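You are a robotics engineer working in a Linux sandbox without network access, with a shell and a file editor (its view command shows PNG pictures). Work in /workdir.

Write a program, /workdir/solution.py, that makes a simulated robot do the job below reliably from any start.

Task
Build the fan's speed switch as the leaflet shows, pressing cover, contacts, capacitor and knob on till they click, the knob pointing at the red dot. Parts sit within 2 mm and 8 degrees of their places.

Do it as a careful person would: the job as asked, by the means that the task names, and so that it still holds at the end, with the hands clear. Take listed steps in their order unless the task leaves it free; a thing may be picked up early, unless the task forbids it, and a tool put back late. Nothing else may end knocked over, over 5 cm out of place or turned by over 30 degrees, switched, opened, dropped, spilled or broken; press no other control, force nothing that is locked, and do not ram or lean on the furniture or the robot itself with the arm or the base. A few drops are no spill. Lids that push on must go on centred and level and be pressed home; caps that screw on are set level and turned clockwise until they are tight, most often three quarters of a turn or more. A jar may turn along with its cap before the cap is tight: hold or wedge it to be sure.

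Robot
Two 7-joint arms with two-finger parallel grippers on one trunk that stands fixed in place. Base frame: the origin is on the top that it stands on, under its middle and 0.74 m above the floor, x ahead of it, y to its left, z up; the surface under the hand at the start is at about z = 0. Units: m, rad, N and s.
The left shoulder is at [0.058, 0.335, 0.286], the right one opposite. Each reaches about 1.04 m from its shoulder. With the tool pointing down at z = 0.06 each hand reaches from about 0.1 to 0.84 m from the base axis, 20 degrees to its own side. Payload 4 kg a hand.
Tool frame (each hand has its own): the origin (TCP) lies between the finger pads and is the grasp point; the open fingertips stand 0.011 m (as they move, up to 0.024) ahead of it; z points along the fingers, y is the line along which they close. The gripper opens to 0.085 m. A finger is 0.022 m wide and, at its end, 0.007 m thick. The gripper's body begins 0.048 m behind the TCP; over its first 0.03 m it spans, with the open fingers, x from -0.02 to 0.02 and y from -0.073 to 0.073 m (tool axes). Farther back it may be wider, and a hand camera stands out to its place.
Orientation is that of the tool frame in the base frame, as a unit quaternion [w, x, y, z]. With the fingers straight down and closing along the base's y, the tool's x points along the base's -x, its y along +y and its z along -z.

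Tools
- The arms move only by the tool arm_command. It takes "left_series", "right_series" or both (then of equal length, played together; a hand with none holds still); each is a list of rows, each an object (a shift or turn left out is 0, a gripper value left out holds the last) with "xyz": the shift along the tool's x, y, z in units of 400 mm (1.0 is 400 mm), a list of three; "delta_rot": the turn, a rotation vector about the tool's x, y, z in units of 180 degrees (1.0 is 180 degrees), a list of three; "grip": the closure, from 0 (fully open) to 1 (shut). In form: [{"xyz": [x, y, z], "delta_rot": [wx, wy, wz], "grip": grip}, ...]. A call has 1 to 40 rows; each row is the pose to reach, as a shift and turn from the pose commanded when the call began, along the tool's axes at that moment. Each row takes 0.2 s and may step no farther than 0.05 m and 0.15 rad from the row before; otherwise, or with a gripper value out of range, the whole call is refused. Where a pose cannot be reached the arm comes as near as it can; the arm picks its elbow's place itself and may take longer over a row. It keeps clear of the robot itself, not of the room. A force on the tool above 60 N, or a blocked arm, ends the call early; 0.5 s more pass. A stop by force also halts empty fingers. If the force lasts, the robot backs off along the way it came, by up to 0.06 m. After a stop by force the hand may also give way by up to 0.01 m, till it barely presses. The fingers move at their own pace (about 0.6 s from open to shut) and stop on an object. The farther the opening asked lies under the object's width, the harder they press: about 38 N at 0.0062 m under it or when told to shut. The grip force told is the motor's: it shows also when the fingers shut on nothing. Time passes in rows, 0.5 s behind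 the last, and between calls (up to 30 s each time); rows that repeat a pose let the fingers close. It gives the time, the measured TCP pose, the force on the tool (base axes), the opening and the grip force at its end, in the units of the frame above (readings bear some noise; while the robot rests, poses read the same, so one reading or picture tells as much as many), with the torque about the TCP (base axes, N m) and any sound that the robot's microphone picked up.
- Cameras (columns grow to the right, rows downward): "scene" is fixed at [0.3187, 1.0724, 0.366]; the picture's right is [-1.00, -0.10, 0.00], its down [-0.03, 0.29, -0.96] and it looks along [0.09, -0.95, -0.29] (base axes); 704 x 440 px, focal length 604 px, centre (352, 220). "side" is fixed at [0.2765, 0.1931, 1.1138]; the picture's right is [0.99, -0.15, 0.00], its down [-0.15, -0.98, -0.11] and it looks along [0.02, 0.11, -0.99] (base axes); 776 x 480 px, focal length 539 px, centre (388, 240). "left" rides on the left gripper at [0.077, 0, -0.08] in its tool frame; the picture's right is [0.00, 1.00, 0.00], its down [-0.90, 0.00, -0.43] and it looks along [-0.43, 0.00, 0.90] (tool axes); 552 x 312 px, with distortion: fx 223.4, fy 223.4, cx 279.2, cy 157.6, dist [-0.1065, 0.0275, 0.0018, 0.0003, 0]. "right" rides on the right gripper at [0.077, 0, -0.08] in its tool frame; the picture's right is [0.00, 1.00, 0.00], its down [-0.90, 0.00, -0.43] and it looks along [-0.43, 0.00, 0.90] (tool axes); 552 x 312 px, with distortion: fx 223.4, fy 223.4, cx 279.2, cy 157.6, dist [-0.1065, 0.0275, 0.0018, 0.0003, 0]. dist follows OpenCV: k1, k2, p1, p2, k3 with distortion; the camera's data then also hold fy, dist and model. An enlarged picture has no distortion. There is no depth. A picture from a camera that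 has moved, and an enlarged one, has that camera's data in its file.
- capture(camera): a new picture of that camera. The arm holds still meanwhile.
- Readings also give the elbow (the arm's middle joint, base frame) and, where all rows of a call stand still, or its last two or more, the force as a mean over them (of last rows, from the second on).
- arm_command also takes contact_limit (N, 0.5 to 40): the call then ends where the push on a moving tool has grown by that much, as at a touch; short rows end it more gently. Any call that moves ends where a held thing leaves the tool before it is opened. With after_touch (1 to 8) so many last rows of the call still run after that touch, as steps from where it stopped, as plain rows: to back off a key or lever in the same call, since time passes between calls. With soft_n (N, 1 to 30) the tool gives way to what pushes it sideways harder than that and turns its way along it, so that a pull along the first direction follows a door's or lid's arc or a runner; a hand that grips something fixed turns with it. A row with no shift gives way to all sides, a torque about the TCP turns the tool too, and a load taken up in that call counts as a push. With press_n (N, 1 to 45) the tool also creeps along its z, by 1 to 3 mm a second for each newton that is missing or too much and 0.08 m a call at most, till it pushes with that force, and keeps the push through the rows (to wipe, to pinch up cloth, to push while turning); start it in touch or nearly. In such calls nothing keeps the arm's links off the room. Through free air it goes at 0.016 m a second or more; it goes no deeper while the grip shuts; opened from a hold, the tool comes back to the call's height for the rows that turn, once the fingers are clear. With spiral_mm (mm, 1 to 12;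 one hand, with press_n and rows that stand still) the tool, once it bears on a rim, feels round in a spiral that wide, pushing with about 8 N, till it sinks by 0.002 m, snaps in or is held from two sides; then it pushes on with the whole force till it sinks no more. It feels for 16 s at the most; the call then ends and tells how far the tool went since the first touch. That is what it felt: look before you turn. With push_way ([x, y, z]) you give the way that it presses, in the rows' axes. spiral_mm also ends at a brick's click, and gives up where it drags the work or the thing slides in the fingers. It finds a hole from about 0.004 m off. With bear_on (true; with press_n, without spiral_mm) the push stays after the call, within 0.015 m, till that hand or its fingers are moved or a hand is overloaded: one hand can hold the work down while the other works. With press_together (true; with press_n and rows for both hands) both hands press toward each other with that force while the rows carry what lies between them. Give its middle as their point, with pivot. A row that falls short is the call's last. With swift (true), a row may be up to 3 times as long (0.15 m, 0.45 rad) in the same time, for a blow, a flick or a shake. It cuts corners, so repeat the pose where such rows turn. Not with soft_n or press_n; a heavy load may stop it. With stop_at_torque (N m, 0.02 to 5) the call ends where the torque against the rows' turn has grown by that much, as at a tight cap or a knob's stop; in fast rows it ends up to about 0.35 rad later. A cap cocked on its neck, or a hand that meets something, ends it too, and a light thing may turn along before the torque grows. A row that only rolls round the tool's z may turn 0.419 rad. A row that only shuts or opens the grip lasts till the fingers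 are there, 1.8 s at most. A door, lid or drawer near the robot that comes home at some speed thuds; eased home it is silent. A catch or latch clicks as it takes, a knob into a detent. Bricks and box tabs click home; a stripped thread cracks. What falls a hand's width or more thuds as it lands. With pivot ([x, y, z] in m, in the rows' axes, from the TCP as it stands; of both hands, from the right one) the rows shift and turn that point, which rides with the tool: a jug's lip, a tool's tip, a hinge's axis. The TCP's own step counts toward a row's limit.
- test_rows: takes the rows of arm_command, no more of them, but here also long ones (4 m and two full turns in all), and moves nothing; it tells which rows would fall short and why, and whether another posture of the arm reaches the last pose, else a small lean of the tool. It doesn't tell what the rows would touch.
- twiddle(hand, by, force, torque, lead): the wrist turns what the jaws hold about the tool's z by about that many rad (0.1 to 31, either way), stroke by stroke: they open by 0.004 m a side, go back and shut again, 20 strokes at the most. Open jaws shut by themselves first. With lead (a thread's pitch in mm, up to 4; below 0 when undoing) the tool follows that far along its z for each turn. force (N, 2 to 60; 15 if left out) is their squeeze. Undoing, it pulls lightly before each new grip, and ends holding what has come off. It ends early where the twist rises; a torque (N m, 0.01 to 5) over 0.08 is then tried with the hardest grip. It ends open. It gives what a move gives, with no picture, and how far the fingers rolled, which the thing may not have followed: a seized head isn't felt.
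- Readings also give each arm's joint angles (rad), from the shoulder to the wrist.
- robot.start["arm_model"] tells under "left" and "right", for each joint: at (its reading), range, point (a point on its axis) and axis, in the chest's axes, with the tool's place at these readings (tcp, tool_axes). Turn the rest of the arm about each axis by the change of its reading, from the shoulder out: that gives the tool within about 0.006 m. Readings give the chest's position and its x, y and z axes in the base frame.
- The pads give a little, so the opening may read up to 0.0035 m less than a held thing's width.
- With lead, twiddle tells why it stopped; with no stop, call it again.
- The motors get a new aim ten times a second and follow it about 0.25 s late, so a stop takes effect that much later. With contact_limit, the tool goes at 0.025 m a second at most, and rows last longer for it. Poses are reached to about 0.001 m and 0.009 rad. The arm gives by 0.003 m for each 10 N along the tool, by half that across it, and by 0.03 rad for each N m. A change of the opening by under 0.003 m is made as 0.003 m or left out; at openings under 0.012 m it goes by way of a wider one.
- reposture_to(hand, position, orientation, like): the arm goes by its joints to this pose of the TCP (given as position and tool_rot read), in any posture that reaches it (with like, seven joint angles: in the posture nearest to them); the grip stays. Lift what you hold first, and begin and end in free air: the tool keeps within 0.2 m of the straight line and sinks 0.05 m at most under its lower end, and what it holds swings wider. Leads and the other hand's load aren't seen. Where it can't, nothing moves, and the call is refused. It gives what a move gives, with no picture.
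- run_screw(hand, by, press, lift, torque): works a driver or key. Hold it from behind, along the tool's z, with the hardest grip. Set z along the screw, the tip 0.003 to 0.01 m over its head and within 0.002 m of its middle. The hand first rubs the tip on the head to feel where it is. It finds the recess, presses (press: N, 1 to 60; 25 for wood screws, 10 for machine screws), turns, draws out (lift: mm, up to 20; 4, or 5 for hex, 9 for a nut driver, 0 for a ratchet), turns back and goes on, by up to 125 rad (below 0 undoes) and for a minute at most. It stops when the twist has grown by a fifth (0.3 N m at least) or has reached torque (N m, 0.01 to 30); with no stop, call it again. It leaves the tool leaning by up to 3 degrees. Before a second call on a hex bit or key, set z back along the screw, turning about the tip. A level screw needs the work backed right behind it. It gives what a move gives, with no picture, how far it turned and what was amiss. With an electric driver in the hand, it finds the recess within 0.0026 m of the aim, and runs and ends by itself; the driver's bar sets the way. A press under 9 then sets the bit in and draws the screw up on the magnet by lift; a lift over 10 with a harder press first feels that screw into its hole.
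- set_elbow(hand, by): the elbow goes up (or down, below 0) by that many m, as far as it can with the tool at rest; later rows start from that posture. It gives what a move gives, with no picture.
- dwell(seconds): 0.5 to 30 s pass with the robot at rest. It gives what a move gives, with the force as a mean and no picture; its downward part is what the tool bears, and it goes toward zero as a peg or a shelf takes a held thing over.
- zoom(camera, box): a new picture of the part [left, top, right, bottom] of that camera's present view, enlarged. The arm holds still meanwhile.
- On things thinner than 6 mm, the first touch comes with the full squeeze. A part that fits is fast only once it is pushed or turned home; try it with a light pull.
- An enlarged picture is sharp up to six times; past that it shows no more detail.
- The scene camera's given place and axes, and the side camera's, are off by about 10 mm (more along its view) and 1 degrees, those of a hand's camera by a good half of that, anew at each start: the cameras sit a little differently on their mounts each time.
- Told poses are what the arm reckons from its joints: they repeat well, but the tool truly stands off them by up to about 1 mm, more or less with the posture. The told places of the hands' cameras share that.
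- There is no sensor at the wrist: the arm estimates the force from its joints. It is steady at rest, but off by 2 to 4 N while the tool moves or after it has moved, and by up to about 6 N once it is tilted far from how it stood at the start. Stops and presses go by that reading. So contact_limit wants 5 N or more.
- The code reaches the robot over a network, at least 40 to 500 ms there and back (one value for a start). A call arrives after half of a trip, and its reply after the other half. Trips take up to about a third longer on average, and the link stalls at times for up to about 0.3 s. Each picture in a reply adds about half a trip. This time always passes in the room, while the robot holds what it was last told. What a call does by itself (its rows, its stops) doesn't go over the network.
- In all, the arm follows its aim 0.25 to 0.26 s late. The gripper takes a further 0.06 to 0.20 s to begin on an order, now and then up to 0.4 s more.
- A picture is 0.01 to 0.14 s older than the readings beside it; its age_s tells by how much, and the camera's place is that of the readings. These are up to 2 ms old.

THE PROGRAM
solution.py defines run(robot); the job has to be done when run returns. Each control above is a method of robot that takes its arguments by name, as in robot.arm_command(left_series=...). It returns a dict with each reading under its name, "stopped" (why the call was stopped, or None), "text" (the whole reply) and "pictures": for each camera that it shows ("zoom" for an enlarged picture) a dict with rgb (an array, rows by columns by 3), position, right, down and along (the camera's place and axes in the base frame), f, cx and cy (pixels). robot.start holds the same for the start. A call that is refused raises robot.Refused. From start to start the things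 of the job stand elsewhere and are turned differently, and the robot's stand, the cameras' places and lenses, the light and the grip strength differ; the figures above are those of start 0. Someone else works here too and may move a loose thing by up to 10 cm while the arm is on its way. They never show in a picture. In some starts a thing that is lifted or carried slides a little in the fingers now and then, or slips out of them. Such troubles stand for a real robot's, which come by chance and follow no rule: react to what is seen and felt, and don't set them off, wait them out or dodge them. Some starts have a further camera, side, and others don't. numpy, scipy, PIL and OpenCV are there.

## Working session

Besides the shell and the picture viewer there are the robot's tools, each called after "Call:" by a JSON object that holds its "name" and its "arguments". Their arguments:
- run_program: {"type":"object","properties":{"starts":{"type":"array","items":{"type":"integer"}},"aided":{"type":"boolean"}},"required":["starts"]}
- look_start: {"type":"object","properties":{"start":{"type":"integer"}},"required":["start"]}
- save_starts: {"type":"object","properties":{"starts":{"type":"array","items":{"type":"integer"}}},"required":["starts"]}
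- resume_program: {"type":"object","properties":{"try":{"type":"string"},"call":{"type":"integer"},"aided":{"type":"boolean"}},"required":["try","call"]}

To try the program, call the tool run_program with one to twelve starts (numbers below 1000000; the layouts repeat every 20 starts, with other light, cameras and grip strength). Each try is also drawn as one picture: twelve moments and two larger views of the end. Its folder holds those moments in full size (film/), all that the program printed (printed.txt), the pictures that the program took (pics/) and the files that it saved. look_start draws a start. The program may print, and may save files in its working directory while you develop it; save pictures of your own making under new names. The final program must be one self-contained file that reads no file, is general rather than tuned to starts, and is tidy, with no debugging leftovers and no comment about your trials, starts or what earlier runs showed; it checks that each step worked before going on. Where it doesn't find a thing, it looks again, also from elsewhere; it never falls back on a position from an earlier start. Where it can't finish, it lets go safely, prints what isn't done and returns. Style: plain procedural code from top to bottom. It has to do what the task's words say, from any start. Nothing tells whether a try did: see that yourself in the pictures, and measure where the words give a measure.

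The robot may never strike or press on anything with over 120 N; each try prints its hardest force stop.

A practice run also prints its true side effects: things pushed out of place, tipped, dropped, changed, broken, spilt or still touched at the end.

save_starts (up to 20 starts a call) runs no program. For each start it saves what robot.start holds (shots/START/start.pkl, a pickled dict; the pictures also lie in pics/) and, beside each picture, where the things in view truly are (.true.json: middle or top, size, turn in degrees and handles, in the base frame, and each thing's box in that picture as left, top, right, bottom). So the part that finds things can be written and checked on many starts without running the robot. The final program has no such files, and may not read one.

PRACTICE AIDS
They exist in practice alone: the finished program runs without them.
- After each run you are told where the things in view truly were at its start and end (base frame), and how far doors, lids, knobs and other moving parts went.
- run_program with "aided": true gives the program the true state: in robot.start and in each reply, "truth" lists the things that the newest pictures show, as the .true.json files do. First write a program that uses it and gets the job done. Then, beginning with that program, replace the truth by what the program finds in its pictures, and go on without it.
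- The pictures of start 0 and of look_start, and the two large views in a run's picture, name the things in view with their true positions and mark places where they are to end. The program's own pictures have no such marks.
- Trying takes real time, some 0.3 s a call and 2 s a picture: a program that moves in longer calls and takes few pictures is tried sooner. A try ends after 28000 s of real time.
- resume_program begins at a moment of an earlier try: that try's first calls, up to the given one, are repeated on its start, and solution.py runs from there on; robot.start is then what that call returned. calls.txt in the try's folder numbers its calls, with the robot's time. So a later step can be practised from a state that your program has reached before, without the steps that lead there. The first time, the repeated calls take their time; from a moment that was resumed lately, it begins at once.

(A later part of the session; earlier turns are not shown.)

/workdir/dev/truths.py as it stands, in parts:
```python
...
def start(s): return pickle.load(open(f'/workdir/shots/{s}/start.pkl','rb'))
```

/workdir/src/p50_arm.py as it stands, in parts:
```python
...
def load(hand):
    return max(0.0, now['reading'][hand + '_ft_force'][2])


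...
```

```bash
cd /workdir; cat src/p87_fallen.py src/p90_fit.py src/p95_run.py
```

```text
# ---------------------------------------------------------------- parts that have fallen

TOPPLED, MOST_TURN = 0.6, 1.4


def middle_of(kind):
    return KINDS[kind]['size'][2] / 2 * MM * UP


def is_small(kind):
    return max(KINDS[kind]['size']) < 100


def resting(kind, rotation, place):
    """A part so turned, with its middle over a place and its lowest point at that place's height."""
    lowest = (KINDS[kind]['shape']['edges'] @ rotation[2]).min()
    return pose((*(place - rotation @ middle_of(kind))[:2], place[2] - lowest), rotation)


def stray_places(view, kind):
    """The ground under patches of this kind's tints that nothing known accounts for, those of its size first."""
    known = [view['fingers'], *placed_things(now['foot']), *map(thing, now['loose'])]
    if 'grey' in KINDS[kind]['tints']:
        known.append((FITTINGS, now['foot']))
    tints, free = tint_masks(view), (distance_to(silhouette(view, known)) > 5) & view['shown']
    width, depth, height = np.array(KINDS[kind]['size']) * MM
    places = []
    for patch in patches(tinted(tints, kind) & free):
        level = ground_level(view, tints, patch)
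        misfit = abs(np.log(patch.sum() * MOSAIC_CELL ** 2 / (width * max(depth, height))))
        if level is not None and misfit < 1.8:
            spots = on_plane(view, np.argwhere(patch)[:, ::-1], level + min(depth, height) / 2)
            places.append((misfit, np.r_[(spots.min(0) + spots.max(0))[:2] / 2, level]))
    return [place for _, place in sorted(places, key=lambda entry: entry[0])]


def any_pose(views, kind, place):
    """The pose near a place that fits a part best to all the pictures, however it is turned, and its quality."""
    shape, size = KINDS[kind]['shape'], max(KINDS[kind]['size']) * MM
    step = np.clip(size / 14, 1.4 * MM, 3 * MM)
    faces = Rotation.create_group('O').as_matrix()
    rotations = [turn(yaw * UP) @ face for yaw in np.arange(0, np.pi / 2, 2 * step / size) for face in faces]
    if is_small(kind):
        rotations += list(Rotation.random(2000, 0).as_matrix())
        heights = np.arange(0, 9 * MM, step)
    else:
        rotations = [R for R in [*rotations, *Rotation.random(40000, 0).as_matrix()] if tilt_of(R) < TOPPLED]
        heights = np.arange(0, (DECK + 6) * MM, step) - place[2]
    guesses, span = [resting(kind, R, place) for R in rotations], 14 * MM + size / 5
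    shifts = np.concatenate([grid((span, 0, 0), (0, span, 0), step) + z * UP for z in heights])
    scores = sum(edge_scores(view, shape, guesses, shifts, step, count=100) for view in views)
    built, fits = [(FITTINGS, now['foot']), *placed_things(now['foot'])], []
    for i in np.argsort(-scores.max(1))[:24]:
        T = guess = shifted(guesses[i], shifts[scores[i].argmax()])
        qualities = []
        for play, view in product(step * np.array([1, 0.5, 0.25, 0.15]), views):
            reach = np.clip(play * view['f'] / project(view, place)[1], 1.5, 14)
            T, quality = refine(view, shape, T, T, np.repeat((play, 4 * play / size), 3), [view['fingers'], *built],
                                (reach, reach), 250)
            T = raised(T, max(0.0, resting(kind, T[:3, :3], place)[2, 3] + heights[0] - 1.5 * MM - T[2, 3]))
            qualities.append(quality)
        fits.append((T, np.mean(qualities[-len(views):])))
    return max(fits, key=lambda fit: fit[1])


def print_brightness(view, T):
    """How bright the capacitor's broad face toward the camera is high up, where its print stands."""
    side = np.sign(apply(inverse(T), view['camera'][:3, 3])[1])
    band = np.array([[(x, 10 * side, z) for x in range(-14, 15)] for z in range(19, 23)])
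    return colours_at(view, apply(T, band * MM)).mean()


def settled(views, kind, T, level):
    """Decides what the edges leave open: which end is up, and whether a small part stands flat."""
    twin = T @ pose(2 * middle_of(kind), turn((np.pi, 0, 0)))
    if kind == 'spring':
        T = min(T, twin, key=tilt_of)
    if kind == 'capacitor':
        T = max(T, twin, key=lambda P: sum(print_brightness(view, P) for view in views))
    if is_small(kind) and tilt_of(T) < 0.22:
        T = upright(*apply(T, middle_of(kind))[:2], level, yaw_of(T))
    return pointed(views[-1], kind, T)


def look_for_fallen(kind, place):
    """Surveys a place. While a part of this kind is missing, looks at what might be it from three sides."""
    before = [part['pose'][:3, 3] for part in now['loose']]
    view = survey(place)
    now['loose'] = [part for part in now['loose'] if part['score'] > 0.6
                    or any(np.linalg.norm(part['pose'][:3, 3] - old) < 3 * MM for old in before)]
    for stray in stray_places(view, kind)[:3]:
        if sum(part['kind'] == kind for part in now['loose']) >= wanted(kind):
            return
        hand, views = now['hand'], []
        for _ in range(3):
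            go_over(hand, stray, 0.11, FULL_OPENING, elsewhere(*[heading_of(seen['tool']) for seen in views]))
            views.append(look_at(hand, [stray + middle_of(kind)], (38 + max(KINDS[kind]['size']) / 3) * MM))
        T, quality = any_pose(views, kind, stray)
        if quality > 0.52:
            now['loose'].append(dict(kind=kind, pose=settled(views, kind, T, stray[2]), score=1.0))


def hand_room(T, gap, points):
    """How far the fingers stay from the points, or a quarter of that for the gripper's body and its camera."""
    x, y, z = apply(inverse(T), points).T
    return min(finger_room(T, gap, points), np.max([x - 0.105, -0.025 - x, abs(y) - 0.075, z + 0.048], 0).min() / 4)


def righting_grips(part):
    """The grips about which a toppled part can be turned toward upright: the tool's pose, the fingers' gap, and the
    part's rotation afterwards. The hand leans back at one end of that turn and far forward at the other."""
    kind, T = part['kind'], part['pose']
    width, depth, height = np.array(KINDS[kind]['size']) * MM
    middle, amount = apply(T, (0.62 if kind in KEYS else 0.5) * height * UP), min(tilt_of(T), MOST_TURN)
    pitches = [(back, back + amount)[::order] for back in (-0.42, -0.3) for order in (1, -1)]
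    for heading, (first, last) in product(np.arange(0, 2 * np.pi, np.pi / (12 if width == depth else 2)), pitches):
        closing = T[:3, :3] @ turn(heading * UP)[:, 1]
        across = unit(np.cross(UP, closing))
        R = np.c_[across, closing, np.cross(across, closing)] @ turn((0, first, 0))
        righted = DOWN @ turn((0, last, 0)) @ R.T @ T[:3, :3]
        if abs(closing[2]) < 0.3 and tilt_of(righted) < tilt_of(T) - amount + 0.25:
            gap = np.hypot(width * np.sin(heading), depth * np.cos(heading)) + 8 * MM
            yield pose(middle - finger_reach(gap) * R[:, 2], R), gap, righted


def stand_up_options(part):
    """The ways to take a toppled part to a free place of a tray, and to turn it on the way."""
    points = points_of([(FOOT, now['foot']), *placed_things(now['foot']), *map(thing, now['loose'])])
    spots = [spot for spot in now['vacant']
             if abs(spot[2] - TRAY_FLOOR) < MM and np.linalg.norm(points - spot, axis=1).min() > 25 * MM]
    options = []
    for (start, gap, righted), spot, yaw in product(righting_grips(part), spots, ALL_ROUND):
        goal = resting(part['kind'], turn(yaw * UP) @ righted, spot)
        poses = [start, goal @ inverse(part['pose']) @ start]
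        cost = 20 * abs(start[2, 1]) + 5 * np.linalg.norm(lean_of(start)) + 10 * np.linalg.norm(spot - start[:3, 3])
        cost += sum(3 * max(0.0, 3 - hand_room(T, gap, points) / MM) + 100 * max(0.0, depth_on_bench(wrist_of(T)))
                    for T in poses)
        options += ways_to(poses, cost, gap=gap, goal=goal)
    return options


def stand_up(part):
    """Turns a toppled part toward upright by nearly a quarter turn, and sets it down on a free place of a tray."""
    kind = part['kind']
    forget(part)
    now['lost'][kind].append(part['pose'][:3, 3])
    option = choose(stand_up_options(part), 'stand the %s up' % kind)
    hand = option['hand']
    travel(hand, option['poses'][0], option['gap'])
    feel_down(hand, option['poses'][0], 8)
    short = tool_pose(hand)[2, 3] - option['poses'][0][2, 3]
    if short > 3 * MM:
        raise Trouble('the fingers met something on their way down to the fallen %s' % kind)
    set_fingers(hand, 0, touching=True)
    if opening(hand) < option['gap'] - 15 * MM:
        set_fingers(hand, option['gap'], touching=True)
        raise Trouble('the fingers did not get hold of the fallen %s' % kind)
    now['held'] = dict(kind=kind, hold=inverse(tool_pose(hand)) @ part['pose'], source=option['goal'],
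                       width=opening(hand))
    now['lost'][kind].pop()
    put_back(hand)


# ---------------------------------------------------------------- setting a part in

TILTS = (-0.4, -0.28, -0.16, 0.16, 0.28, 0.4)


def hold_in(view, kind, hold, gap):
    """The held part's pose in a picture and its quality. The more it has sunk or swung, the better it has to fit."""
    shape, tool = KINDS[kind]['shape'], view['tool']
    gripped, pad = tool @ hold, tool @ pose((0, 0, finger_reach(gap) - 5 * MM))
    fits = []
    for sunk, swings, spread in ((0, 0, 0.05 * MM), (1.2 * MM, 0, 0.6 * MM), (4 * MM, 10, 1 * MM)):
        guesses = [nudged(pad, (0, 0, 0, 0, 0.03 * k, 0)) @ inverse(pad) @ gripped for k in range(-swings, swings + 1)]
        shifts = grid(0.6 * MM * tool[:3, 0], 0.5 * MM * tool[:3, 1], 0.6 * MM)
        shifts = np.concatenate([shifts - z * UP for z in np.arange(0, 2 * sunk + 1e-6, 0.6 * MM)])
        turns = abs(hold[:3, :3].T) @ (0.02, 0.03 if swings else 0.003, 0.02)
        spreads = np.r_[0.5 * MM, 0.5 * MM, spread, turns]
        fits += fits_of(view, shape, guesses, shifts, 0.6 * MM, spreads, [view['fingers']])

    def merit(fit):
        change = difference(gripped, fit[0])
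        swing = abs((hold[:3, :3] @ change[3:])[1])
        return fit[1] - min(0.13, 0.04 * np.linalg.norm(change[:3]) / MM) - min(0.15, swing)
    return max(fits, key=merit)


def sight_held(hand):
    """Measures how the part sits in the fingers."""
    held, kind = now['held'], now['held']['kind']
    view = look_at(hand, corners_of(kind, tool_pose(hand) @ held['hold']), 6 * MM)
    T, quality = hold_in(view, kind, held['hold'], opening(hand))
    if quality < 0.4:
        raise Trouble('the %s is not to be made out in the fingers' % kind)
    held['hold'] = inverse(view['tool']) @ pointed(view, kind, T)


def sight_foot(hand, step, span):
    """Measures the foot round the step's place. Tells whether it still stands about where it did."""
    margin = (25 + 0.6 * max(KINDS[step['kind']]['size'])) * MM
    view = look_at(hand, apply(now['foot'], np.array([step['place'], (0, 0, DECK)]) * MM), margin)
    T, quality = locate(view, FITTINGS, [now['foot']], grid((span, 0, 0), (0, span, 0), 0.6 * MM), 0.6 * MM,
                        (2 * MM, 2 * MM, 1 * MM, 0.002, 0.002, 0.01),
                        [view['fingers'], *held_things(hand), *placed_things(now['foot'])])
    if quality > 0.5:
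        now['foot'] = upright(*T[:3, 3], yaw_of(T))
    return quality > 0.5


def tool_for(step, height):
    """The tool's pose that brings the held part to a height (mm) over its place."""
    return raised(now['foot'] @ seat_of(step), height * MM) @ inverse(now['held']['hold'])


def is_guided(hand, step):
    """Whether the held part has gone far enough down, without being pushed aside."""
    error = (tool_pose(hand) - tool_for(step, step['guided']))[:3, 3]
    return now['snapped'] or (error[2] < 0 and np.linalg.norm(error[:2]) < 3.5 * MM)


def hover(hand, step):
    """Carries the held part to just over its guide, and measures both there."""
    for _ in range(3):
        travel(hand, tool_for(step, step['entry'] + 12))
        if sight_foot(hand, step, 4 * MM):
            if feel_down(hand, tool_for(step, step['entry'] + 5), 10):
                lift_clear(hand)
                sight_held(hand)
                continue
            sight_held(hand)
            if sight_foot(hand, step, 2 * MM):
                return
        find_foot(hand)
    raise Trouble('the %s could not be brought over its place' % step['kind'])


def set_in(hand, step):
    """Lowers the held part onto its place, feeling for it if it catches on the rim, and lets go."""
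    hover(hand, step)
    feel_down(hand, tool_for(step, -0.5), 10, 2.5 * MM)
    if not is_guided(hand, step):
        press(hand, 12, -UP, spiral_mm=2.5)
    if not is_guided(hand, step):
        raise Trouble('the %s does not go in' % step['kind'])
    let_go(hand, step['release'] * MM)


def sits_right(hand, step, height):
    """Whether a picture from where the hand stands shows the part in its place, at most a height (mm) over it.
    If it fits the picture clearly better beside its place, on its guide or tilted, that pose is noted."""
    seat, kind = now['foot'] @ seat_of(step), step['kind']
    shape, view = KINDS[kind]['shape'], look_at(hand, corners_of(kind, seat), 8 * MM)
    others = [view['fingers'], (FITTINGS, now['foot']), *placed_things(now['foot'], but=step)]
    T, quality = locate(view, shape, [raised(seat, z * MM) for z in np.arange(0, height + 0.1, 0.7)], np.zeros((1, 3)),
                        0.5 * MM, (0.1 * MM, 0.1 * MM, 1 * MM, 0.02, 0.02, 0.05), others)
    guesses = [raised(seat, z * MM) for z in np.linspace(0, min(step['entry'], 14), 5)]
    guesses += [nudged(guesses[2], (0, 0, 0, *tilt * axis, 0)) for axis in np.eye(2) for tilt in TILTS]
    astray, better = locate(view, shape, guesses, grid(8 * MM * seat[:3, 0], 8 * MM * seat[:3, 1], 0.7 * MM), 0.7 * MM,
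                            (1 * MM, 1 * MM, 1 * MM, 0.04, 0.04, 0.05), others)
    (here, depth), (there, _) = [project(view, corners_of(kind, P)) for P in (T, astray)]
    apart = (np.linalg.norm(there - here, axis=1) * depth).mean() / view['f']
    if better > max(0.55, quality + 0.1) and apart > 1.2 * MM:
        now['astray'] = astray
        return False
    error = abs(difference(seat, pointed(view, kind, T)))
    return quality > 0.42 and error[:2].max() < 1.5 * MM and error[2] < (height + 2) * MM and error[3:].max() < 0.12


def look_from(step, dislike):
    """Takes the working hand's camera to another side of the step's place, and measures the foot from there."""
    hand = now['hand']
    go_over(hand, apply(now['foot'], seat_of(step)[:3, 3]), 0.1, FULL_OPENING, dislike)
    if not sight_foot(hand, step, 4 * MM):
        find_foot(hand)
        sight_foot(hand, step, 4 * MM)


def is_in_place(step, height):
    """Whether the part is seen in its place, from one side or from two more. The bar shows that only from its side."""
    hand, headings, now['astray'] = now['hand'], [], None
    if step['kind'] == 'latch bar':
        look_from(step, lambda heading: abs(np.cos(heading - yaw_of(now['foot']))))
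    while not sits_right(hand, step, height):
        if len(headings) == 2:
            return False
        headings.append(heading_of(now['aim'][hand]))
        look_from(step, elsewhere(*headings))
    return True


def thumbs_on(step, heading, pitch):
    """The tool with its fingertips on the middle of the part's top, in the foot's axes."""
    T = tips_at(KINDS[step['kind']]['size'][2] * MM, heading, pitch, step['thumbs'] * MM)
    return seat_of(step) @ shifted(T, 7 * MM * np.sign(T[2, 0].round(2)) * T[:3, 0] * (1, 1, 0))


def press_home(step):
    """Presses on the part's top with the fingertips, harder and harder, till it snaps in. False if no part is there."""
    options = []
    for heading in FRONT_AND_BACK if step['thumbs'] else FRONT_AND_BACK + SIDES:
        for pitch in PITCHES if heading in FRONT_AND_BACK else (0,):
            T = now['foot'] @ thumbs_on(step, heading, pitch)
            options += ways_to([T], 60 * abs(pitch) + effort(now['hand'], now['aim'][now['hand']], T),
                               thumbs=thumbs_on(step, heading, pitch))
    option = choose(options, 'press the %s home' % step['kind'])
    hand = option['hand']
    travel(hand, now['foot'] @ option['thumbs'], step['thumbs'] * MM)
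    if not sight_foot(hand, step, 4 * MM):
        find_foot(hand)
        raise Trouble('the foot is not where it was')
    if not feel_down(hand, raised(now['foot'] @ option['thumbs'], -8 * MM), 7, 3.5 * MM):
        return False
    for force in (16, 26, 36, 45):
        if not now['snapped']:
            press(hand, force, -give(hand))
    if not now['snapped']:
        send(hand, [shifted(now['aim'][hand], -give(hand) * (55 - load(hand)))] * 4, touching=True)
    lift_clear(hand)
    if not now['snapped']:
        raise Trouble('the %s does not snap in' % step['kind'])
    return True


def aim_knob(step):
    """Turns the knob, while it is still loose on its shaft, till it is seen to point at the red dot."""
    for _ in range(3):
        hand = now['hand']
        sight_foot(hand, step, 4 * MM)
        seat = now['foot'] @ seat_of(step)
        view = look_at(hand, corners_of('knob', seat), 8 * MM)
        T, quality = locate(view, KINDS['knob']['shape'], [raised(seat, z * MM) for z in range(step['guided'])],
                            np.zeros((1, 3)), 0.5 * MM, (0.3 * MM, 0.3 * MM, 1 * MM, 0.001, 0.001, 0.001),
                            [view['fingers']])
        if quality < 0.42 or abs(pointer_turn(view, T)) < 0.045 or now['snapped']:
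            return
        pick_up(dict(kind='knob', pose=pointed(view, 'knob', T)), step, [])
        hand, hold = now['hand'], now['held']['hold']
        goal = upright(*(now['aim'][hand] @ hold)[:3, 3], yaw_of(seat)) @ inverse(hold)
        slide(hand, goal, touching=True, stop_at_torque=0.3)
        let_go(hand, step['release'] * MM)


# ---------------------------------------------------------------- the job

def clear_hand():
    """Lifts the working hand, and puts back what it still holds. What it has lost is looked for under it."""
    hand = now['hand']
    for action in (lift_clear, put_back):
        if now['held'] and not holds(hand):
            now['lost'][now['held']['kind']].append(tool_pose(hand)[:3, 3])
            now.update(held=None, fallen=True)
        if now['held'] or action is lift_clear:
            action(hand)


def make_fast(step):
    """Checks the part that was set in, and presses it home if it is to snap. False if it isn't in its place."""
    if 'thumbs' not in step:
        return is_in_place(step, 0)
    if step['kind'] == 'knob':
        aim_knob(step)
    return now['snapped'] or (is_in_place(step, step['guided']) and press_home(step))


def do_step(step):
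    """Fetches the step's part, sets it in and presses it home; where something goes wrong, looks and tries anew."""
    kind, tried = step['kind'], []
    now.update(snapped=False, fallen=False)
    for attempt in range(8):
        now['fallen'] |= attempt > 1
        try:
            clear_hand()
            if step not in now['placed']:
                part = find_part(kind)
                if part is None:
                    break
                if tilt_of(part['pose']) > TOPPLED:
                    stand_up(part)
                    continue
                pick_up(part, step, tried)
                set_in(now['hand'], step)
                now['placed'].append(step)
            if make_fast(step):
                return
            now['placed'].remove(step)
            now['fallen'] = True
            if now['astray'] is None:
                now['lost'][kind].append(apply(now['foot'], seat_of(step)[:3, 3]))
            else:
                now['loose'].append(dict(kind=kind, pose=now['astray'], score=1.0))
            raise Trouble('the %s is not in its place' % kind)
        except Trouble as trouble:
            print('Trying again: %s.' % trouble)
    raise Trouble('the %s could not be found or fitted' % kind)


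def parts_amiss():
    """Looks the finished switch over, from a height that leaves the hand clear of it. Names what doesn't sit right."""
    hand = now['hand']
    go_over(hand, now['foot'][:3, 3], 0.15, FULL_OPENING)
    sight_foot(hand, STEPS[-1], 4 * MM)
    return [step['kind'] for step in STEPS if step['kind'] not in ('latch bar', 'spring') and not is_in_place(step, 0)]


def withdraw():
    """Leaves the work with empty fingers. What can't be put back is set down under the hand."""
    hand = now['hand']
    try:
        clear_hand()
    except Trouble:
        if now['held']:
            feel_down(hand, raised(now['aim'][hand], hanging(hand) - now['aim'][hand][2, 3]), 8)
            let_go(hand, 8 * MM)
    slide(hand, raised(now['aim'][hand], max(0.0, WAITING_HEIGHT - now['aim'][hand][2, 3])))


def run(robot):
    begin(robot)
    to_do = list(STEPS)
    try:
        set_out(robot)
        while to_do:
            do_step(to_do[0])
            del to_do[0]
        amiss = parts_amiss()
        print('Not seen in place at the end: %s.' % ', '.join(amiss) if amiss else 'The speed switch is built.')
    except Trouble as trouble:
        print('Stopped: %s. Not done: %s.' % (trouble, ', '.join(step['kind'] for step in to_do) or 'the last look'))
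    try:
        if now['hand']:
            withdraw()
    except Trouble as trouble:
        print('The hand could not withdraw: %s.' % trouble)
```

```bash
cd /workdir; cat src/p55_cameras.py src/p60_room.py; cat dev/x_drop2.py dev/fall.sh dev/b.sh dev/debug.py
```

```text
# ---------------------------------------------------------------- the cameras

MOSAIC_CELL = 0.45 * MM


def told_pose(picture):
    axes = np.stack([picture['right'], picture['down'], picture['along']], 1)
    return pose(picture['position'], Rotation.from_matrix(axes).as_matrix())


def fixed_views(pictures):
    return [view_of(picture, told_pose(picture)) for picture in pictures]


def hand_view(hand, picture):
    """A hand camera's picture, with the tool's pose, the camera's corrected pose and the fingers in it."""
    tool = tool_pose(hand)
    view = view_of(picture, tool @ now['mount'][hand])
    view.update({'tool': tool, 'fingers': (finger_shape(opening(hand), 0.4), tool), 'tray tone': now['tone'][hand]})
    return view


def wide_view(hand):
    view = hand_view(hand, ask('capture', camera=hand)['pictures'][hand])
    if tray_tone(view) is not None:
        now['tone'][hand] = view['tray tone'] = tray_tone(view)
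    return view


def lens_pixels(hand, points):
    """Where points fall in the hand camera's plain picture, and that picture's size."""
    lens = now['lens'][hand]
    q = apply(inverse(tool_pose(hand) @ now['mount'][hand]), points)
    xy = q[:, :2] / np.maximum(q[:, 2:], 0.01)
    r2 = np.minimum((xy ** 2).sum(1, keepdims=True), 2)
    k1, k2 = lens.get('dist', (0, 0))[:2]
    size = np.array(lens['rgb'].shape[1::-1])
    return np.clip(lens['f'] * xy * (1 + k1 * r2 + k2 * r2 ** 2) + (lens['cx'], lens['cy']), 0, size), size


def enlarged(hand, middle, half, size):
    middle = np.clip(middle, half, size - half)
    edges = np.r_[middle - half, middle + half].round().astype(int).tolist()
    return hand_view(hand, ask('zoom', camera=hand, box=edges)['pictures']['zoom'])


def look_at(hand, points, margin):
    """An enlarged picture from the hand's camera that shows the points with a margin round them."""
    padded = np.asarray(points)[:, None] + margin * np.r_[np.eye(3), -np.eye(3)]
    pixels, size = lens_pixels(hand, padded.reshape(-1, 3))
    low, high = pixels.min(0), pixels.max(0)
    return enlarged(hand, (low + high) / 2, size / 2 * np.clip(((high - low) / size).max(), 1 / 6, 0.98), size)


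def mosaic(hand, centre, half):
    """A sharp view straight down on a square of the table, pieced together from enlarged pictures."""
    cell, enlargement = MOSAIC_CELL, 2.5
    pixels, size = lens_pixels(hand, level_grid(centre, half, half / 4, 0).reshape(-1, 3))
    low, high, reach = pixels.min(0), pixels.max(0), size / 2 / enlargement
    counts = np.ceil(np.maximum(high - low - 2 * reach, 0) / (1.85 * reach)).astype(int) + 1
    columns, rows = [np.linspace(low[k] + reach[k], high[k] - reach[k], counts[k]) for k in (0, 1)]
    pieces = [enlarged(hand, np.array([u, v]), reach, size) for u in columns for v in rows]
    floor = level_grid(centre, half, cell, 0)
    total, weights = 0, 1e-6
    for piece in pieces:
        spots = project(piece, floor)[0]
        weight = np.clip(np.minimum(spots - 2, piece['size'] - 3 - spots).min(-1, keepdims=True), 0, 20)
        total, weights = total + weight * colours_at({**piece, 'tones': piece['rgb']}, floor), weights + weight
    eye = pieces[0]['camera'][:3, 3]
    flat = {'rgb': (total / weights).astype(np.uint8), 'f': eye[2] / cell,
            'cx': (eye[1] - floor[0, 0, 1]) / cell + 0.5, 'cy': (eye[0] - floor[0, 0, 0]) / cell + 0.5}
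    view = view_of(flat, pose(eye, [[0, 1, 0], [1, 0, 0], [0, 0, -1]]))
    view.update({key: pieces[0][key] for key in ('tool', 'fingers', 'tray tone')}, shown=weights[..., 0] > 1)
    return view


# ---------------------------------------------------------------- room for the arms

def has_room(hand):
    """Whether the arm stands in front of the work. Behind it, the wall and its shelf leave the elbow no room."""
    return depth_on_bench(now['base'][hand]) < 0


def camera_room(T):
    """The distance from the hand's camera to the nearest of the robot's three columns."""
    return np.linalg.norm(np.array([(0, 0), *now['base'].values()]) - apply(T, CAMERA_BODY)[:2], axis=1).min()


def within_reach(hand, T):
    """A first test of a pose: the arm's stretch, the wrist's roll, and room for the camera and the elbow."""
    return (0.249 < stretch(hand, T) < 0.725 and abs(wrist_roll(hand, T)) < 2.75 and camera_room(T) > 0.09
            and near_shelf(upright_elbow(hand, T)) < 0.04)


def near_leaflet(T):
    """How deep the hand reaches into the space that is left to the leaflet, which leans back behind the foot."""
    corners = apply(inverse(now['bench']) @ T, [(0.105, 0, -0.06), (0, 0.06, 0.01), (0, -0.06, 0.01)])
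    x, y, z = corners.T
    return max(0.0, np.minimum(y - 0.15 - 0.7 * z, 0.3 - abs(x)).max())


def forearm_room(hand, T):
    """The distance from the other arm's column to this arm, seen from above."""
    return np.linalg.norm(np.linspace(now['base'][hand], wrist_of(T)[:2], 30) - now['base'][other(hand)], axis=1).min()


def crowding(hand, T):
    """A cost for coming near to the leaflet, the shelf or the robot's columns."""
    return (near_leaflet(T) / (2 * MM) + max(0.0, near_shelf(upright_elbow(hand, T))) / (6 * MM)
            + max(0.0, 0.145 - camera_room(T)) / (10 * MM) + max(0.0, 0.11 - forearm_room(hand, T)) / (3 * MM))


def effort(hand, start, goal):
    """A measure of how long a move takes."""
    return max(np.linalg.norm(goal[:2, 3] - start[:2, 3]) / 0.25, abs(wrist_roll(hand, goal) - wrist_roll(hand, start)))


def draw_in(hand):
    """Takes the tool from its start to just ahead of its shoulder. An elbow that stands aside is kept from rising."""
    start, inward = now['aim'][hand], 1 if hand == 'right' else -1
    wrist = now['reading'][hand + '_joint angles'][6]
    heading = heading_of(start) - bearing(hand, start[:3, 3])[1] + inward * (0.17 + np.clip(wrist, -2, 2) - wrist)
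    goal = pointing_down((*around(hand, WAITING_REACH, inward * 0.17), WAITING_HEIGHT), heading)
    if elbow_aside(hand) < 0.08:
        slide(hand, goal, 0.03)
        return
    height = now['reading'][hand + '_elbow'][2]
    for T in line(start, goal):
        if slide(hand, T, 0.04, contact_limit=20):
            raise Trouble('the %s arm met something on its way in' % hand)
        if now['reading'][hand + '_elbow'][2] > height + 0.008:
            move_elbow(hand, height)


def out_of_the_way(hand, position, slack=0.0):
    """Whether an arm with its tool at this position points away from the work."""
    arm = np.linspace(now['base'][hand], position[:2], 12)
    return all(np.linalg.norm(arm - place[:2], axis=1).min() > min(0.26, 0.94 * bearing(hand, place)[0]) - slack
               for place in (now['foot'][:3, 3], *now['trays']))


def park(hand):
    """Swings an arm outward till it is out of the other's way. One that has no room only lifts its elbow."""
    start = now['aim'][hand]
    if not has_room(hand) and elbow_aside(hand) > 0.08:
        move_elbow(hand, 0.625)
    if not has_room(hand) or out_of_the_way(hand, start[:3, 3], 0.02):
        return
    if hand not in now['calibrated']:
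        stand_upright(hand)
    for direction in np.arange(0, 2.0, 0.05) * (1 if hand == 'left' else -1):
        position = (*around(hand, WAITING_REACH, direction), WAITING_HEIGHT)
        if out_of_the_way(hand, position):
            break
    roll = np.clip(wrist_roll(hand, now['aim'][hand]), -2, 2)
    travel(hand, pointing_down(position, direction + np.pi + roll))
    stand_upright(hand)


def go_over(hand, place, height=0.17, gap=None, dislike=lambda heading: 0):
    """Brings the hand's camera over a place, with a heading that isn't disliked."""
    options = []
    for shift in grid((0.12, 0, 0), (0, 0.12, 0), 0.03):
        for heading in yaw_of(now['foot']) + ALL_ROUND:
            T = pointing_down((*(place[:2] + shift[:2]), height), heading)
            if within_reach(hand, T) and not near_leaflet(T):
                ahead, aside = T[:2, :2].T @ shift[:2]
                cost = np.hypot(ahead - 0.02, 0.6 * aside) / 0.02 + effort(hand, now['aim'][hand], T)
                options.append((cost + crowding(hand, T) + 8 * dislike(heading), T))
    options.sort(key=lambda option: option[0])
    for _, T in options[:4] + options[4::12]:
        if reachable(hand, T):
            travel(hand, T, gap)
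            return
    raise Trouble('the %s arm finds no place to look from' % hand)


def elsewhere(*headings):
    """A dislike of these headings."""
    return lambda heading: sum((1 + np.cos(heading - old)) ** 2 / 2 for old in headings)

# experiment: drop parts once on their way; go on after a step that fails
_hover=hover; DROPPED=[]; RNG=[]
def hover(hand,step):
    if not RNG: RNG.append(np.random.default_rng(int(abs(now['foot'][0,3])*1e7)+1))
    rng=RNG[0]
    if step not in DROPPED:
        DROPPED.append(step)
        if rng.random()<CHANCE.get(step['kind'],0.7):
            poses=route(hand,now['aim'][hand],tool_for(step,step['entry']+12))
            k=rng.integers(2,len(poses)+1)
            if k>12:
                send(hand,poses[:k-8]); poses=poses[k-8:]; k=8
            poses=(poses+[poses[-1]]*3)[:k+2]
            rows=rows_to(hand,poses); rows[k-1]['grip']=float(np.clip(1-(opening(hand)+0.008)/FULL_OPENING,0,1))
            take_reading(hand,ask('arm_command',**{hand+'_series':rows}))
            ask('dwell',seconds=1.0); wide_view(hand)
            log('DROP',step['kind'],[(t['name'],t['centre'],t['tilt']) for t in now.get('truth') or [] if t['tilt']>3 and 'leaf' not in t['name']])
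            raise Trouble('test drop')
    return _hover(hand,step)
CHANCE={'latch bar':0.3,'cover':0.5,'spring':0.6,'red key':1,'white key':1,'yellow key':1,'blue key':1,'capacitor':1,'knob':1,'contact':0.8}
_any=any_pose
def any_pose(views,kind,place):
    T,q=_any(views,kind,place); c=apply(T,middle_of(kind)); t=true_of(kind,c)
    ids=[keep(v,KINDS[kind]['shape'],T,q,(),'any_pose',place=place,foot=now['foot'],placed=list(now['placed'])) for v in views]
    log('  ANY',ids,kind,'q %.2f tilt %.0f'%(q,np.degrees(tilt_of(T))),'at',mm(c),'place',mm(place),*(('TRUE',mm(t['centre']-c),t['tilt']) if t else ())); return T,q
_su=stand_up
def stand_up(part):
    log('  STAND',part['kind'],'tilt %.0f'%np.degrees(tilt_of(part['pose']))); _su(part); wide_view(now['hand'])
    t=true_of(part['kind'],now['lost'][part['kind']][-1]); log('  STOOD',t and (t['centre'],t['tilt']))
def run(robot):
    begin(robot); set_out(robot)
    for step in STEPS:
        try: do_step(step)
        except Trouble as e:
            log('FAILED',step['kind']); print('FAILED',step['kind'])
            try: clear_hand()
            except Trouble: now['held']=None
    print(parts_amiss())
#!/bin/bash
cd /workdir; for f in runs/$1*/trace.txt; do echo $f; grep -E 'DROP|ANY|STAND|STOOD|TROUBLE|FAILED|Error' $f | grep -v 'test drop' | sed -E 's/ +/ /g; s/ switch| block//g' | cut -c1-170; done
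#!/bin/bash
cd /workdir; cat src/p*.py $@ dev/debug.py > solution.py; python -c "import ast;ast.parse(open('solution.py').read())"


# ======== development logging
import pickle, time as _time, traceback
LOG=[]
def log(*a):
    with open('trace.txt','a') as f: print(*a,file=f)
np.set_printoptions(suppress=True,linewidth=220,precision=3)
def mm(v): return np.round(np.asarray(v)*1e3,1)
def keep(view,shape=None,T=None,q=0,others=(),tag='',**k):
    v={a:b for a,b in view.items() if a not in('tones','rgb','fingers')}; v['jpg']=cv2.imencode('.webp',view['rgb'],[cv2.IMWRITE_WEBP_QUALITY,96])[1]; v['opening']=opening(now['hand']) if now.get('hand') else 0
    name=lambda s:next((n for n,K in KINDS.items() if K['shape'] is s),'FITTINGS' if s is FITTINGS else 'FOOT' if s is FOOT else None)
    LOG.append(dict(view=v,shape=(name(shape) or 'FOOT') if shape is not None else None,T=T,q=q,others=[(name(s),P) for s,P in others if name(s)],tag=tag,truth=now.get('truth'),**k)); return len(LOG)-1
def caller(n=2):
    import sys
    return sys._getframe(n).f_code.co_name
_send=send
def send(hand,poses,gap=None,touching=False,**o):
    s=_send(hand,poses,gap,touching,**o); r=now['reading']; o.pop('push_way',0)
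    log('    send',hand[0],caller(3),len(poses),'' if gap is None else 'gap %.4f'%gap,o or '','to',mm(poses[-1][:3,3]),'err',mm(tool_pose(hand)[:3,3]-poses[-1][:3,3]),'F',r[hand+'_ft_force'],'op',r[hand+'_opening'],'el',np.round(r[hand+'_elbow'],3),'%.2f'%elbow_aside(hand),'q7',r[hand+'_joint angles'][6],[l[:170] for l in r['text'].split('\n') if not l.startswith(('left','right','chest','time'))] or '','t',r['time'])
    return s
_locate=locate
def locate(view,shape,guesses,shifts,step,spread,others=(),**k):
    t=_time.time(); T,q=_locate(view,shape,guesses,shifts,step,spread,others,**k)
    if caller() not in QUIET:
        i=keep(view,shape,T,q,others,caller(),guess=guesses[0]); log('  locate#%d'%i,caller(),LOG[i]['shape'],'q %.2f'%q,'d',mm(difference(guesses[0],T)),'%.1fs'%(_time.time()-t))
    return T,q
QUIET=('parts_in','fit_patch')
_mosaic=mosaic
def mosaic(hand,centre,half):
    v=_mosaic(hand,centre,half); log('  mosaic#%d'%keep(v,tag='mosaic',foot=now['foot'],bench=now['bench'],placed=list(now['placed'])),mm(centre)); return v
_solve=solve_mount
_lsq=least_squares
def least_squares(*a,**k):
    f=_lsq(*a,**k); log('  rms %.2f'%np.sqrt(np.mean(f.fun[6:]**2)),mm(f.x)); return f
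def solve_mount(hand,s):
    r=_solve(hand,s); log('  mount',hand,len(s),r,'foot',mm(now['foot'][:3,3]),round(np.degrees(yaw_of(now['foot'])),2)); return r
_hold_in=hold_in
def hold_in(view,kind,hold,gap):
    T,q=_hold_in(view,kind,hold,gap); log('  locate#%d hold_in q %.2f'%(keep(view,KINDS[kind]['shape'],T,q,(),'sight_held',guess=view['tool']@hold),q)); return T,q
_reach=reachable
def reachable(hand,*g):
    r=_reach(hand,*g)
    if not r: log('  unreachable',hand,caller(),[(np.round(T[:3,3]*1e3).astype(int).tolist(),round(np.degrees(heading_of(T))),np.round(lean_of(T),2).tolist()) for T in g],now.get('why','')[28:125])
    return r
_parts_in=parts_in
def parts_in(view):
    t=_time.time(); r=_parts_in(view); log('  parts',[(p['kind'],mm(p['pose'][:3,3]).tolist(),round(np.degrees(yaw_of(p['pose']))),round(float(p['score']),2)) for p in r],'%.1fs'%(_time.time()-t))
    log('  odd truth',[(t['name'],t['centre'],t['foot_top_z'],t['yaw'],t['tilt']) for t in now.get('truth') or [] if t['tilt']>3 and 'leaf' not in t['name']]); return r
_choose=choose
def choose(*a):
    t=_time.time(); o=_choose(*a); log('  choose',caller(),o['hand'],'cost %.1f gap %.0f'%(o['cost'],o.get('gap',0)*1e3),'lean',np.round(lean_of(o['poses'][0]),2),'rolls',np.round([wrist_roll(o['hand'],T) for T in o['poses']],2),'%.1fs'%(_time.time()-t)); return o
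_do=do_step
def do_step(step):
    log('=====',len(now['placed']),step['kind'],'t',now['reading']['time'],'call',CALLS[0])
    pickle.dump({k:({a:b for a,b in v.items() if a!='pictures'} if k=='reading' else v) for k,v in now.items() if k!='robot'},open('state%d.pkl'%len(now['placed']),'wb'))
    return _do(step)
CALLS=[0]
RESUME=None
_begin,_set_out=begin,set_out
def begin(robot):
    if not RESUME: return _begin(robot)
    now.clear(); now.update(pickle.load(open(RESUME,'rb')),robot=robot)
    if 'calibrated' not in now:
        now['calibrated']=set(now['mount'])
        for h in HANDS: now['mount'].setdefault(h,pose((0.077, 0, -0.0802), turn((0, -0.4448, 0)) @ turn((0, 0, np.pi / 2))))
def set_out(robot):
    if not RESUME: _set_out(robot)
_ft=find_trays
def find_trays(h):
    a=yaw_of(now['bench']); _ft(h); log('  trays',np.round(now['trays'],3)[:,:2].tolist(),'bench %.0f -> %.0f'%(np.degrees(a),np.degrees(yaw_of(now['bench']))))
_dot=find_red_dot
def find_red_dot(s):
    a=_dot(s); log('  dot %.1f'%np.degrees(a)); return a
_out=is_guided
def is_guided(hand,step):
    h=_out(hand,step); log('  out',mm(difference(now['foot']@seat_of(step),tool_pose(hand)@now['held']['hold'])),h,now['snapped']); return h
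def true_of(kind,near):
    c=[t for t in now.get('truth') or [] if kind.split()[0] in t['name']]
    return min(c,key=lambda t:np.linalg.norm(t['centre']-near)) if c else None
_held=sight_held
def sight_held(hand):
    H=now['held']['hold']; kind=now['held']['kind']
    try: _held(hand)
    finally:
        c=apply(tool_pose(hand)@H,(0,0,KINDS[kind]['size'][2]/2*MM)); t=true_of(kind,c)
        log('  hold',mm(now['held']['hold'][:3,3]-H[:3,3]),mm(turn_of(now['held']['hold']@inverse(H))),*(('TRUE',mm(tool_pose(hand)[:3,:3].T@(t['centre']-c)),t['tilt']) if t else ()))
_sits=sits_right
def sits_right(hand,step,h):
    r=_sits(hand,step,h); S=now['foot']@seat_of(step); t=true_of(step['kind'],S[:3,3]); log('  sits',r,*(('TRUE',mm(S[:3,:3].T@(t['centre']-S[:3,3])),t['foot_top_z'],t['tilt']) if t else ())); return r
_pt=pointer_turn
def pointer_turn(view,T):
    a=_pt(view,T)
    if caller(3)!='parts_in': log('  pointer',caller(2),caller(3),'%.1f deg'%np.degrees(a))
    return a
class Spy:
    def __init__(s,r): s.r=r; s.start=r.start; s.Refused=r.Refused
    def __getattr__(s,n):
        f=getattr(s.r,n)
        def g(**k):
            CALLS[0]+=1
            try: x=f(**k)
            except s.r.Refused as e: log('  REFUSED',n,e); raise
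            if n=='test_rows': now['why']=x['text'][:170]
            if n in('reposture_to','set_elbow'): log('  ',n,k.get('by',''),x[k['hand']+'_joint angles'],x[k['hand']+'_elbow'],x['stopped'],x['time'])
            if 'truth' in x and n in('zoom','capture'): now['truth']=x['truth']
            if n in('zoom','capture','test_rows') and 'heard' in x['text']: log('  HEARD in',n,[l for l in x['text'].split('\n') if 'heard' in l])
            return x
        return g
_Trouble=Trouble
class Trouble(_Trouble):
    def __init__(s,*a): super().__init__(*a); log('!!! TROUBLE',caller(),*a)
_run=run
def run(robot):
    t=_time.time()
    try: _run(Spy(robot))
    except Exception: log(traceback.format_exc()); raise
    finally:
        pickle.dump(LOG,open('log.pkl','wb')); log('real %.0f s'%(_time.time()-t))
```

```bash
cd /workdir; ls runs | tail -30; ls runs/041_start520 runs/041_start520/film 2>/dev/null | head -40; df -h . | tail -1
```

```text
039_start482
039_start483
039_start484
039_start485
039_start486
039_start487
039_start494
039_start497
039_start498
040_start500
040_start501
040_start503
040_start518
041_start520
041_start521
041_start522
041_start523
041_start524
041_start525
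041_start526
041_start529
041_start534
041_start537
041_start538
041_start539
042_start500
042_start501
043_start502
043_start514
043_start518
runs/041_start520:
calls.txt
film
film.png
pics
printed.txt
solution.py

runs/041_start520/film:
00_0s.png
01_25s.png
02_53s.png
03_90s.png
04_115s.png
05_152s.png
06_193s.png
07_244s.png
08_308s.png
09_406s.png
10_503s.png
11_608s.png
/dev/vda        252G  7.6G   74G  10% /
```

View /workdir/runs/041_start520/film.png

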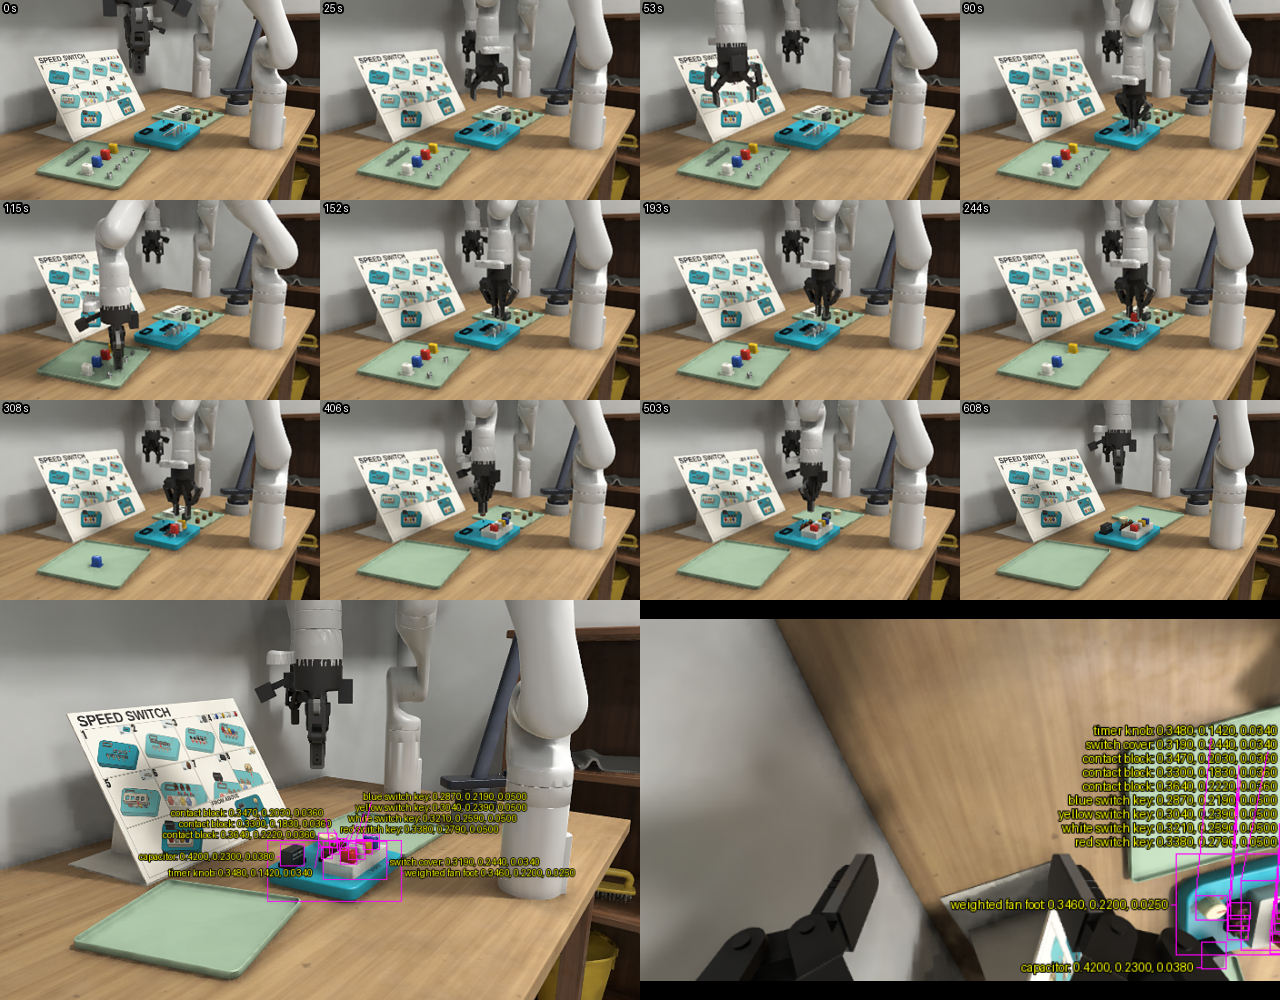

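```bash
cd /workdir; python - <<'E'
import pickle,glob
s=pickle.load(open(sorted(glob.glob('shots/*/start.pkl'))[0],'rb'))
import numpy as np
np.set_printoptions(precision=3,suppress=True)
for h in ('left','right'):
    m=s['arm_model'][h]
    print(h,{k:np.round(v,3).tolist() for k,v in m.items()})
E
grep -n "row 2 steps" runs/043_start514/trace.txt | head -3; n=$(grep -n "row 2 steps" runs/043_start514/trace.txt | head -1 | cut -d: -f1); sed -n "$((n-6)),$((n+1))p" runs/043_start514/trace.txt | cut -c1-260
```

```text
851:  REFUSED arm_command row 2 steps farther than a row can; nothing moved
852:!!! TROUBLE ask arm_command was refused: row 2 steps farther than a row can; nothing moved
  parts [('red key', [189.8, 433.9, 3.5], 2, 0.74)] 3.9s
  odd truth [('key spring', [0.177, 0.231, 0.006], [-0.003, 0.015], 8.0, 90), ('yellow switch key', [0.199, 0.245, 0.013], [-0.005, 0.032], -101.0, 99), ('blue switch key', [0.158, 0.118, 0.049], [0.031, 0.066], 178.0, 91)]
  unreachable right go_over [([-2, -120, 170], 1, [0.0, 0.0])]  row 1, 2, 3, 4, 5, 6, 7, 8, 9, 10, 11, 12, 13, 14, 15, 16, 17, 18 (row 1: the arm would meet the
  unreachable right go_over [([-32, -150, 170], -29, [0.0, 0.0])]  row 1, 2, 3, 4, 5, 6, 7, 8, 9, 10, 11, 12, 13, 14, 15, 16, 17 (row 1: the arm would meet the oth
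    send r go_over 12 gap 0.0850  to [116.9 145.5 170.2] err [-0.3 -0.4 -0.2] F [-2.4, -2.7, 2.0] op 0.0853 el [ 0.087 -0.119  0.649] 0.00 q7 -0.522  t 1817.7
    send r go_over 12 gap 0.0850  to [ 174.4 -116.6  170.1] err [-0.6 -0.7 -0.4] F [-1.5, -0.2, 1.6] op 0.0853 el [ 0.079 -0.314  0.706] 0.01 q7 0.632  t 1820.8
  REFUSED arm_command row 2 steps farther than a row can; nothing moved
!!! TROUBLE ask arm_command was refused: row 2 steps farther than a row can; nothing movedTraceback (most recent call last):
  File "<stdin>", line 7, in <module>
    return _wrapfunc(a, 'round', decimals=decimals, out=out)
    return _wrapit(obj, method, *args, **kwds)
    result = getattr(arr, method)(*args, **kwds)
numpy._core._exceptions._UFuncOutputCastingError: Cannot cast ufunc 'multiply' output from dtype('float64') to dtype('bool') with casting rule 'same_kind'
```

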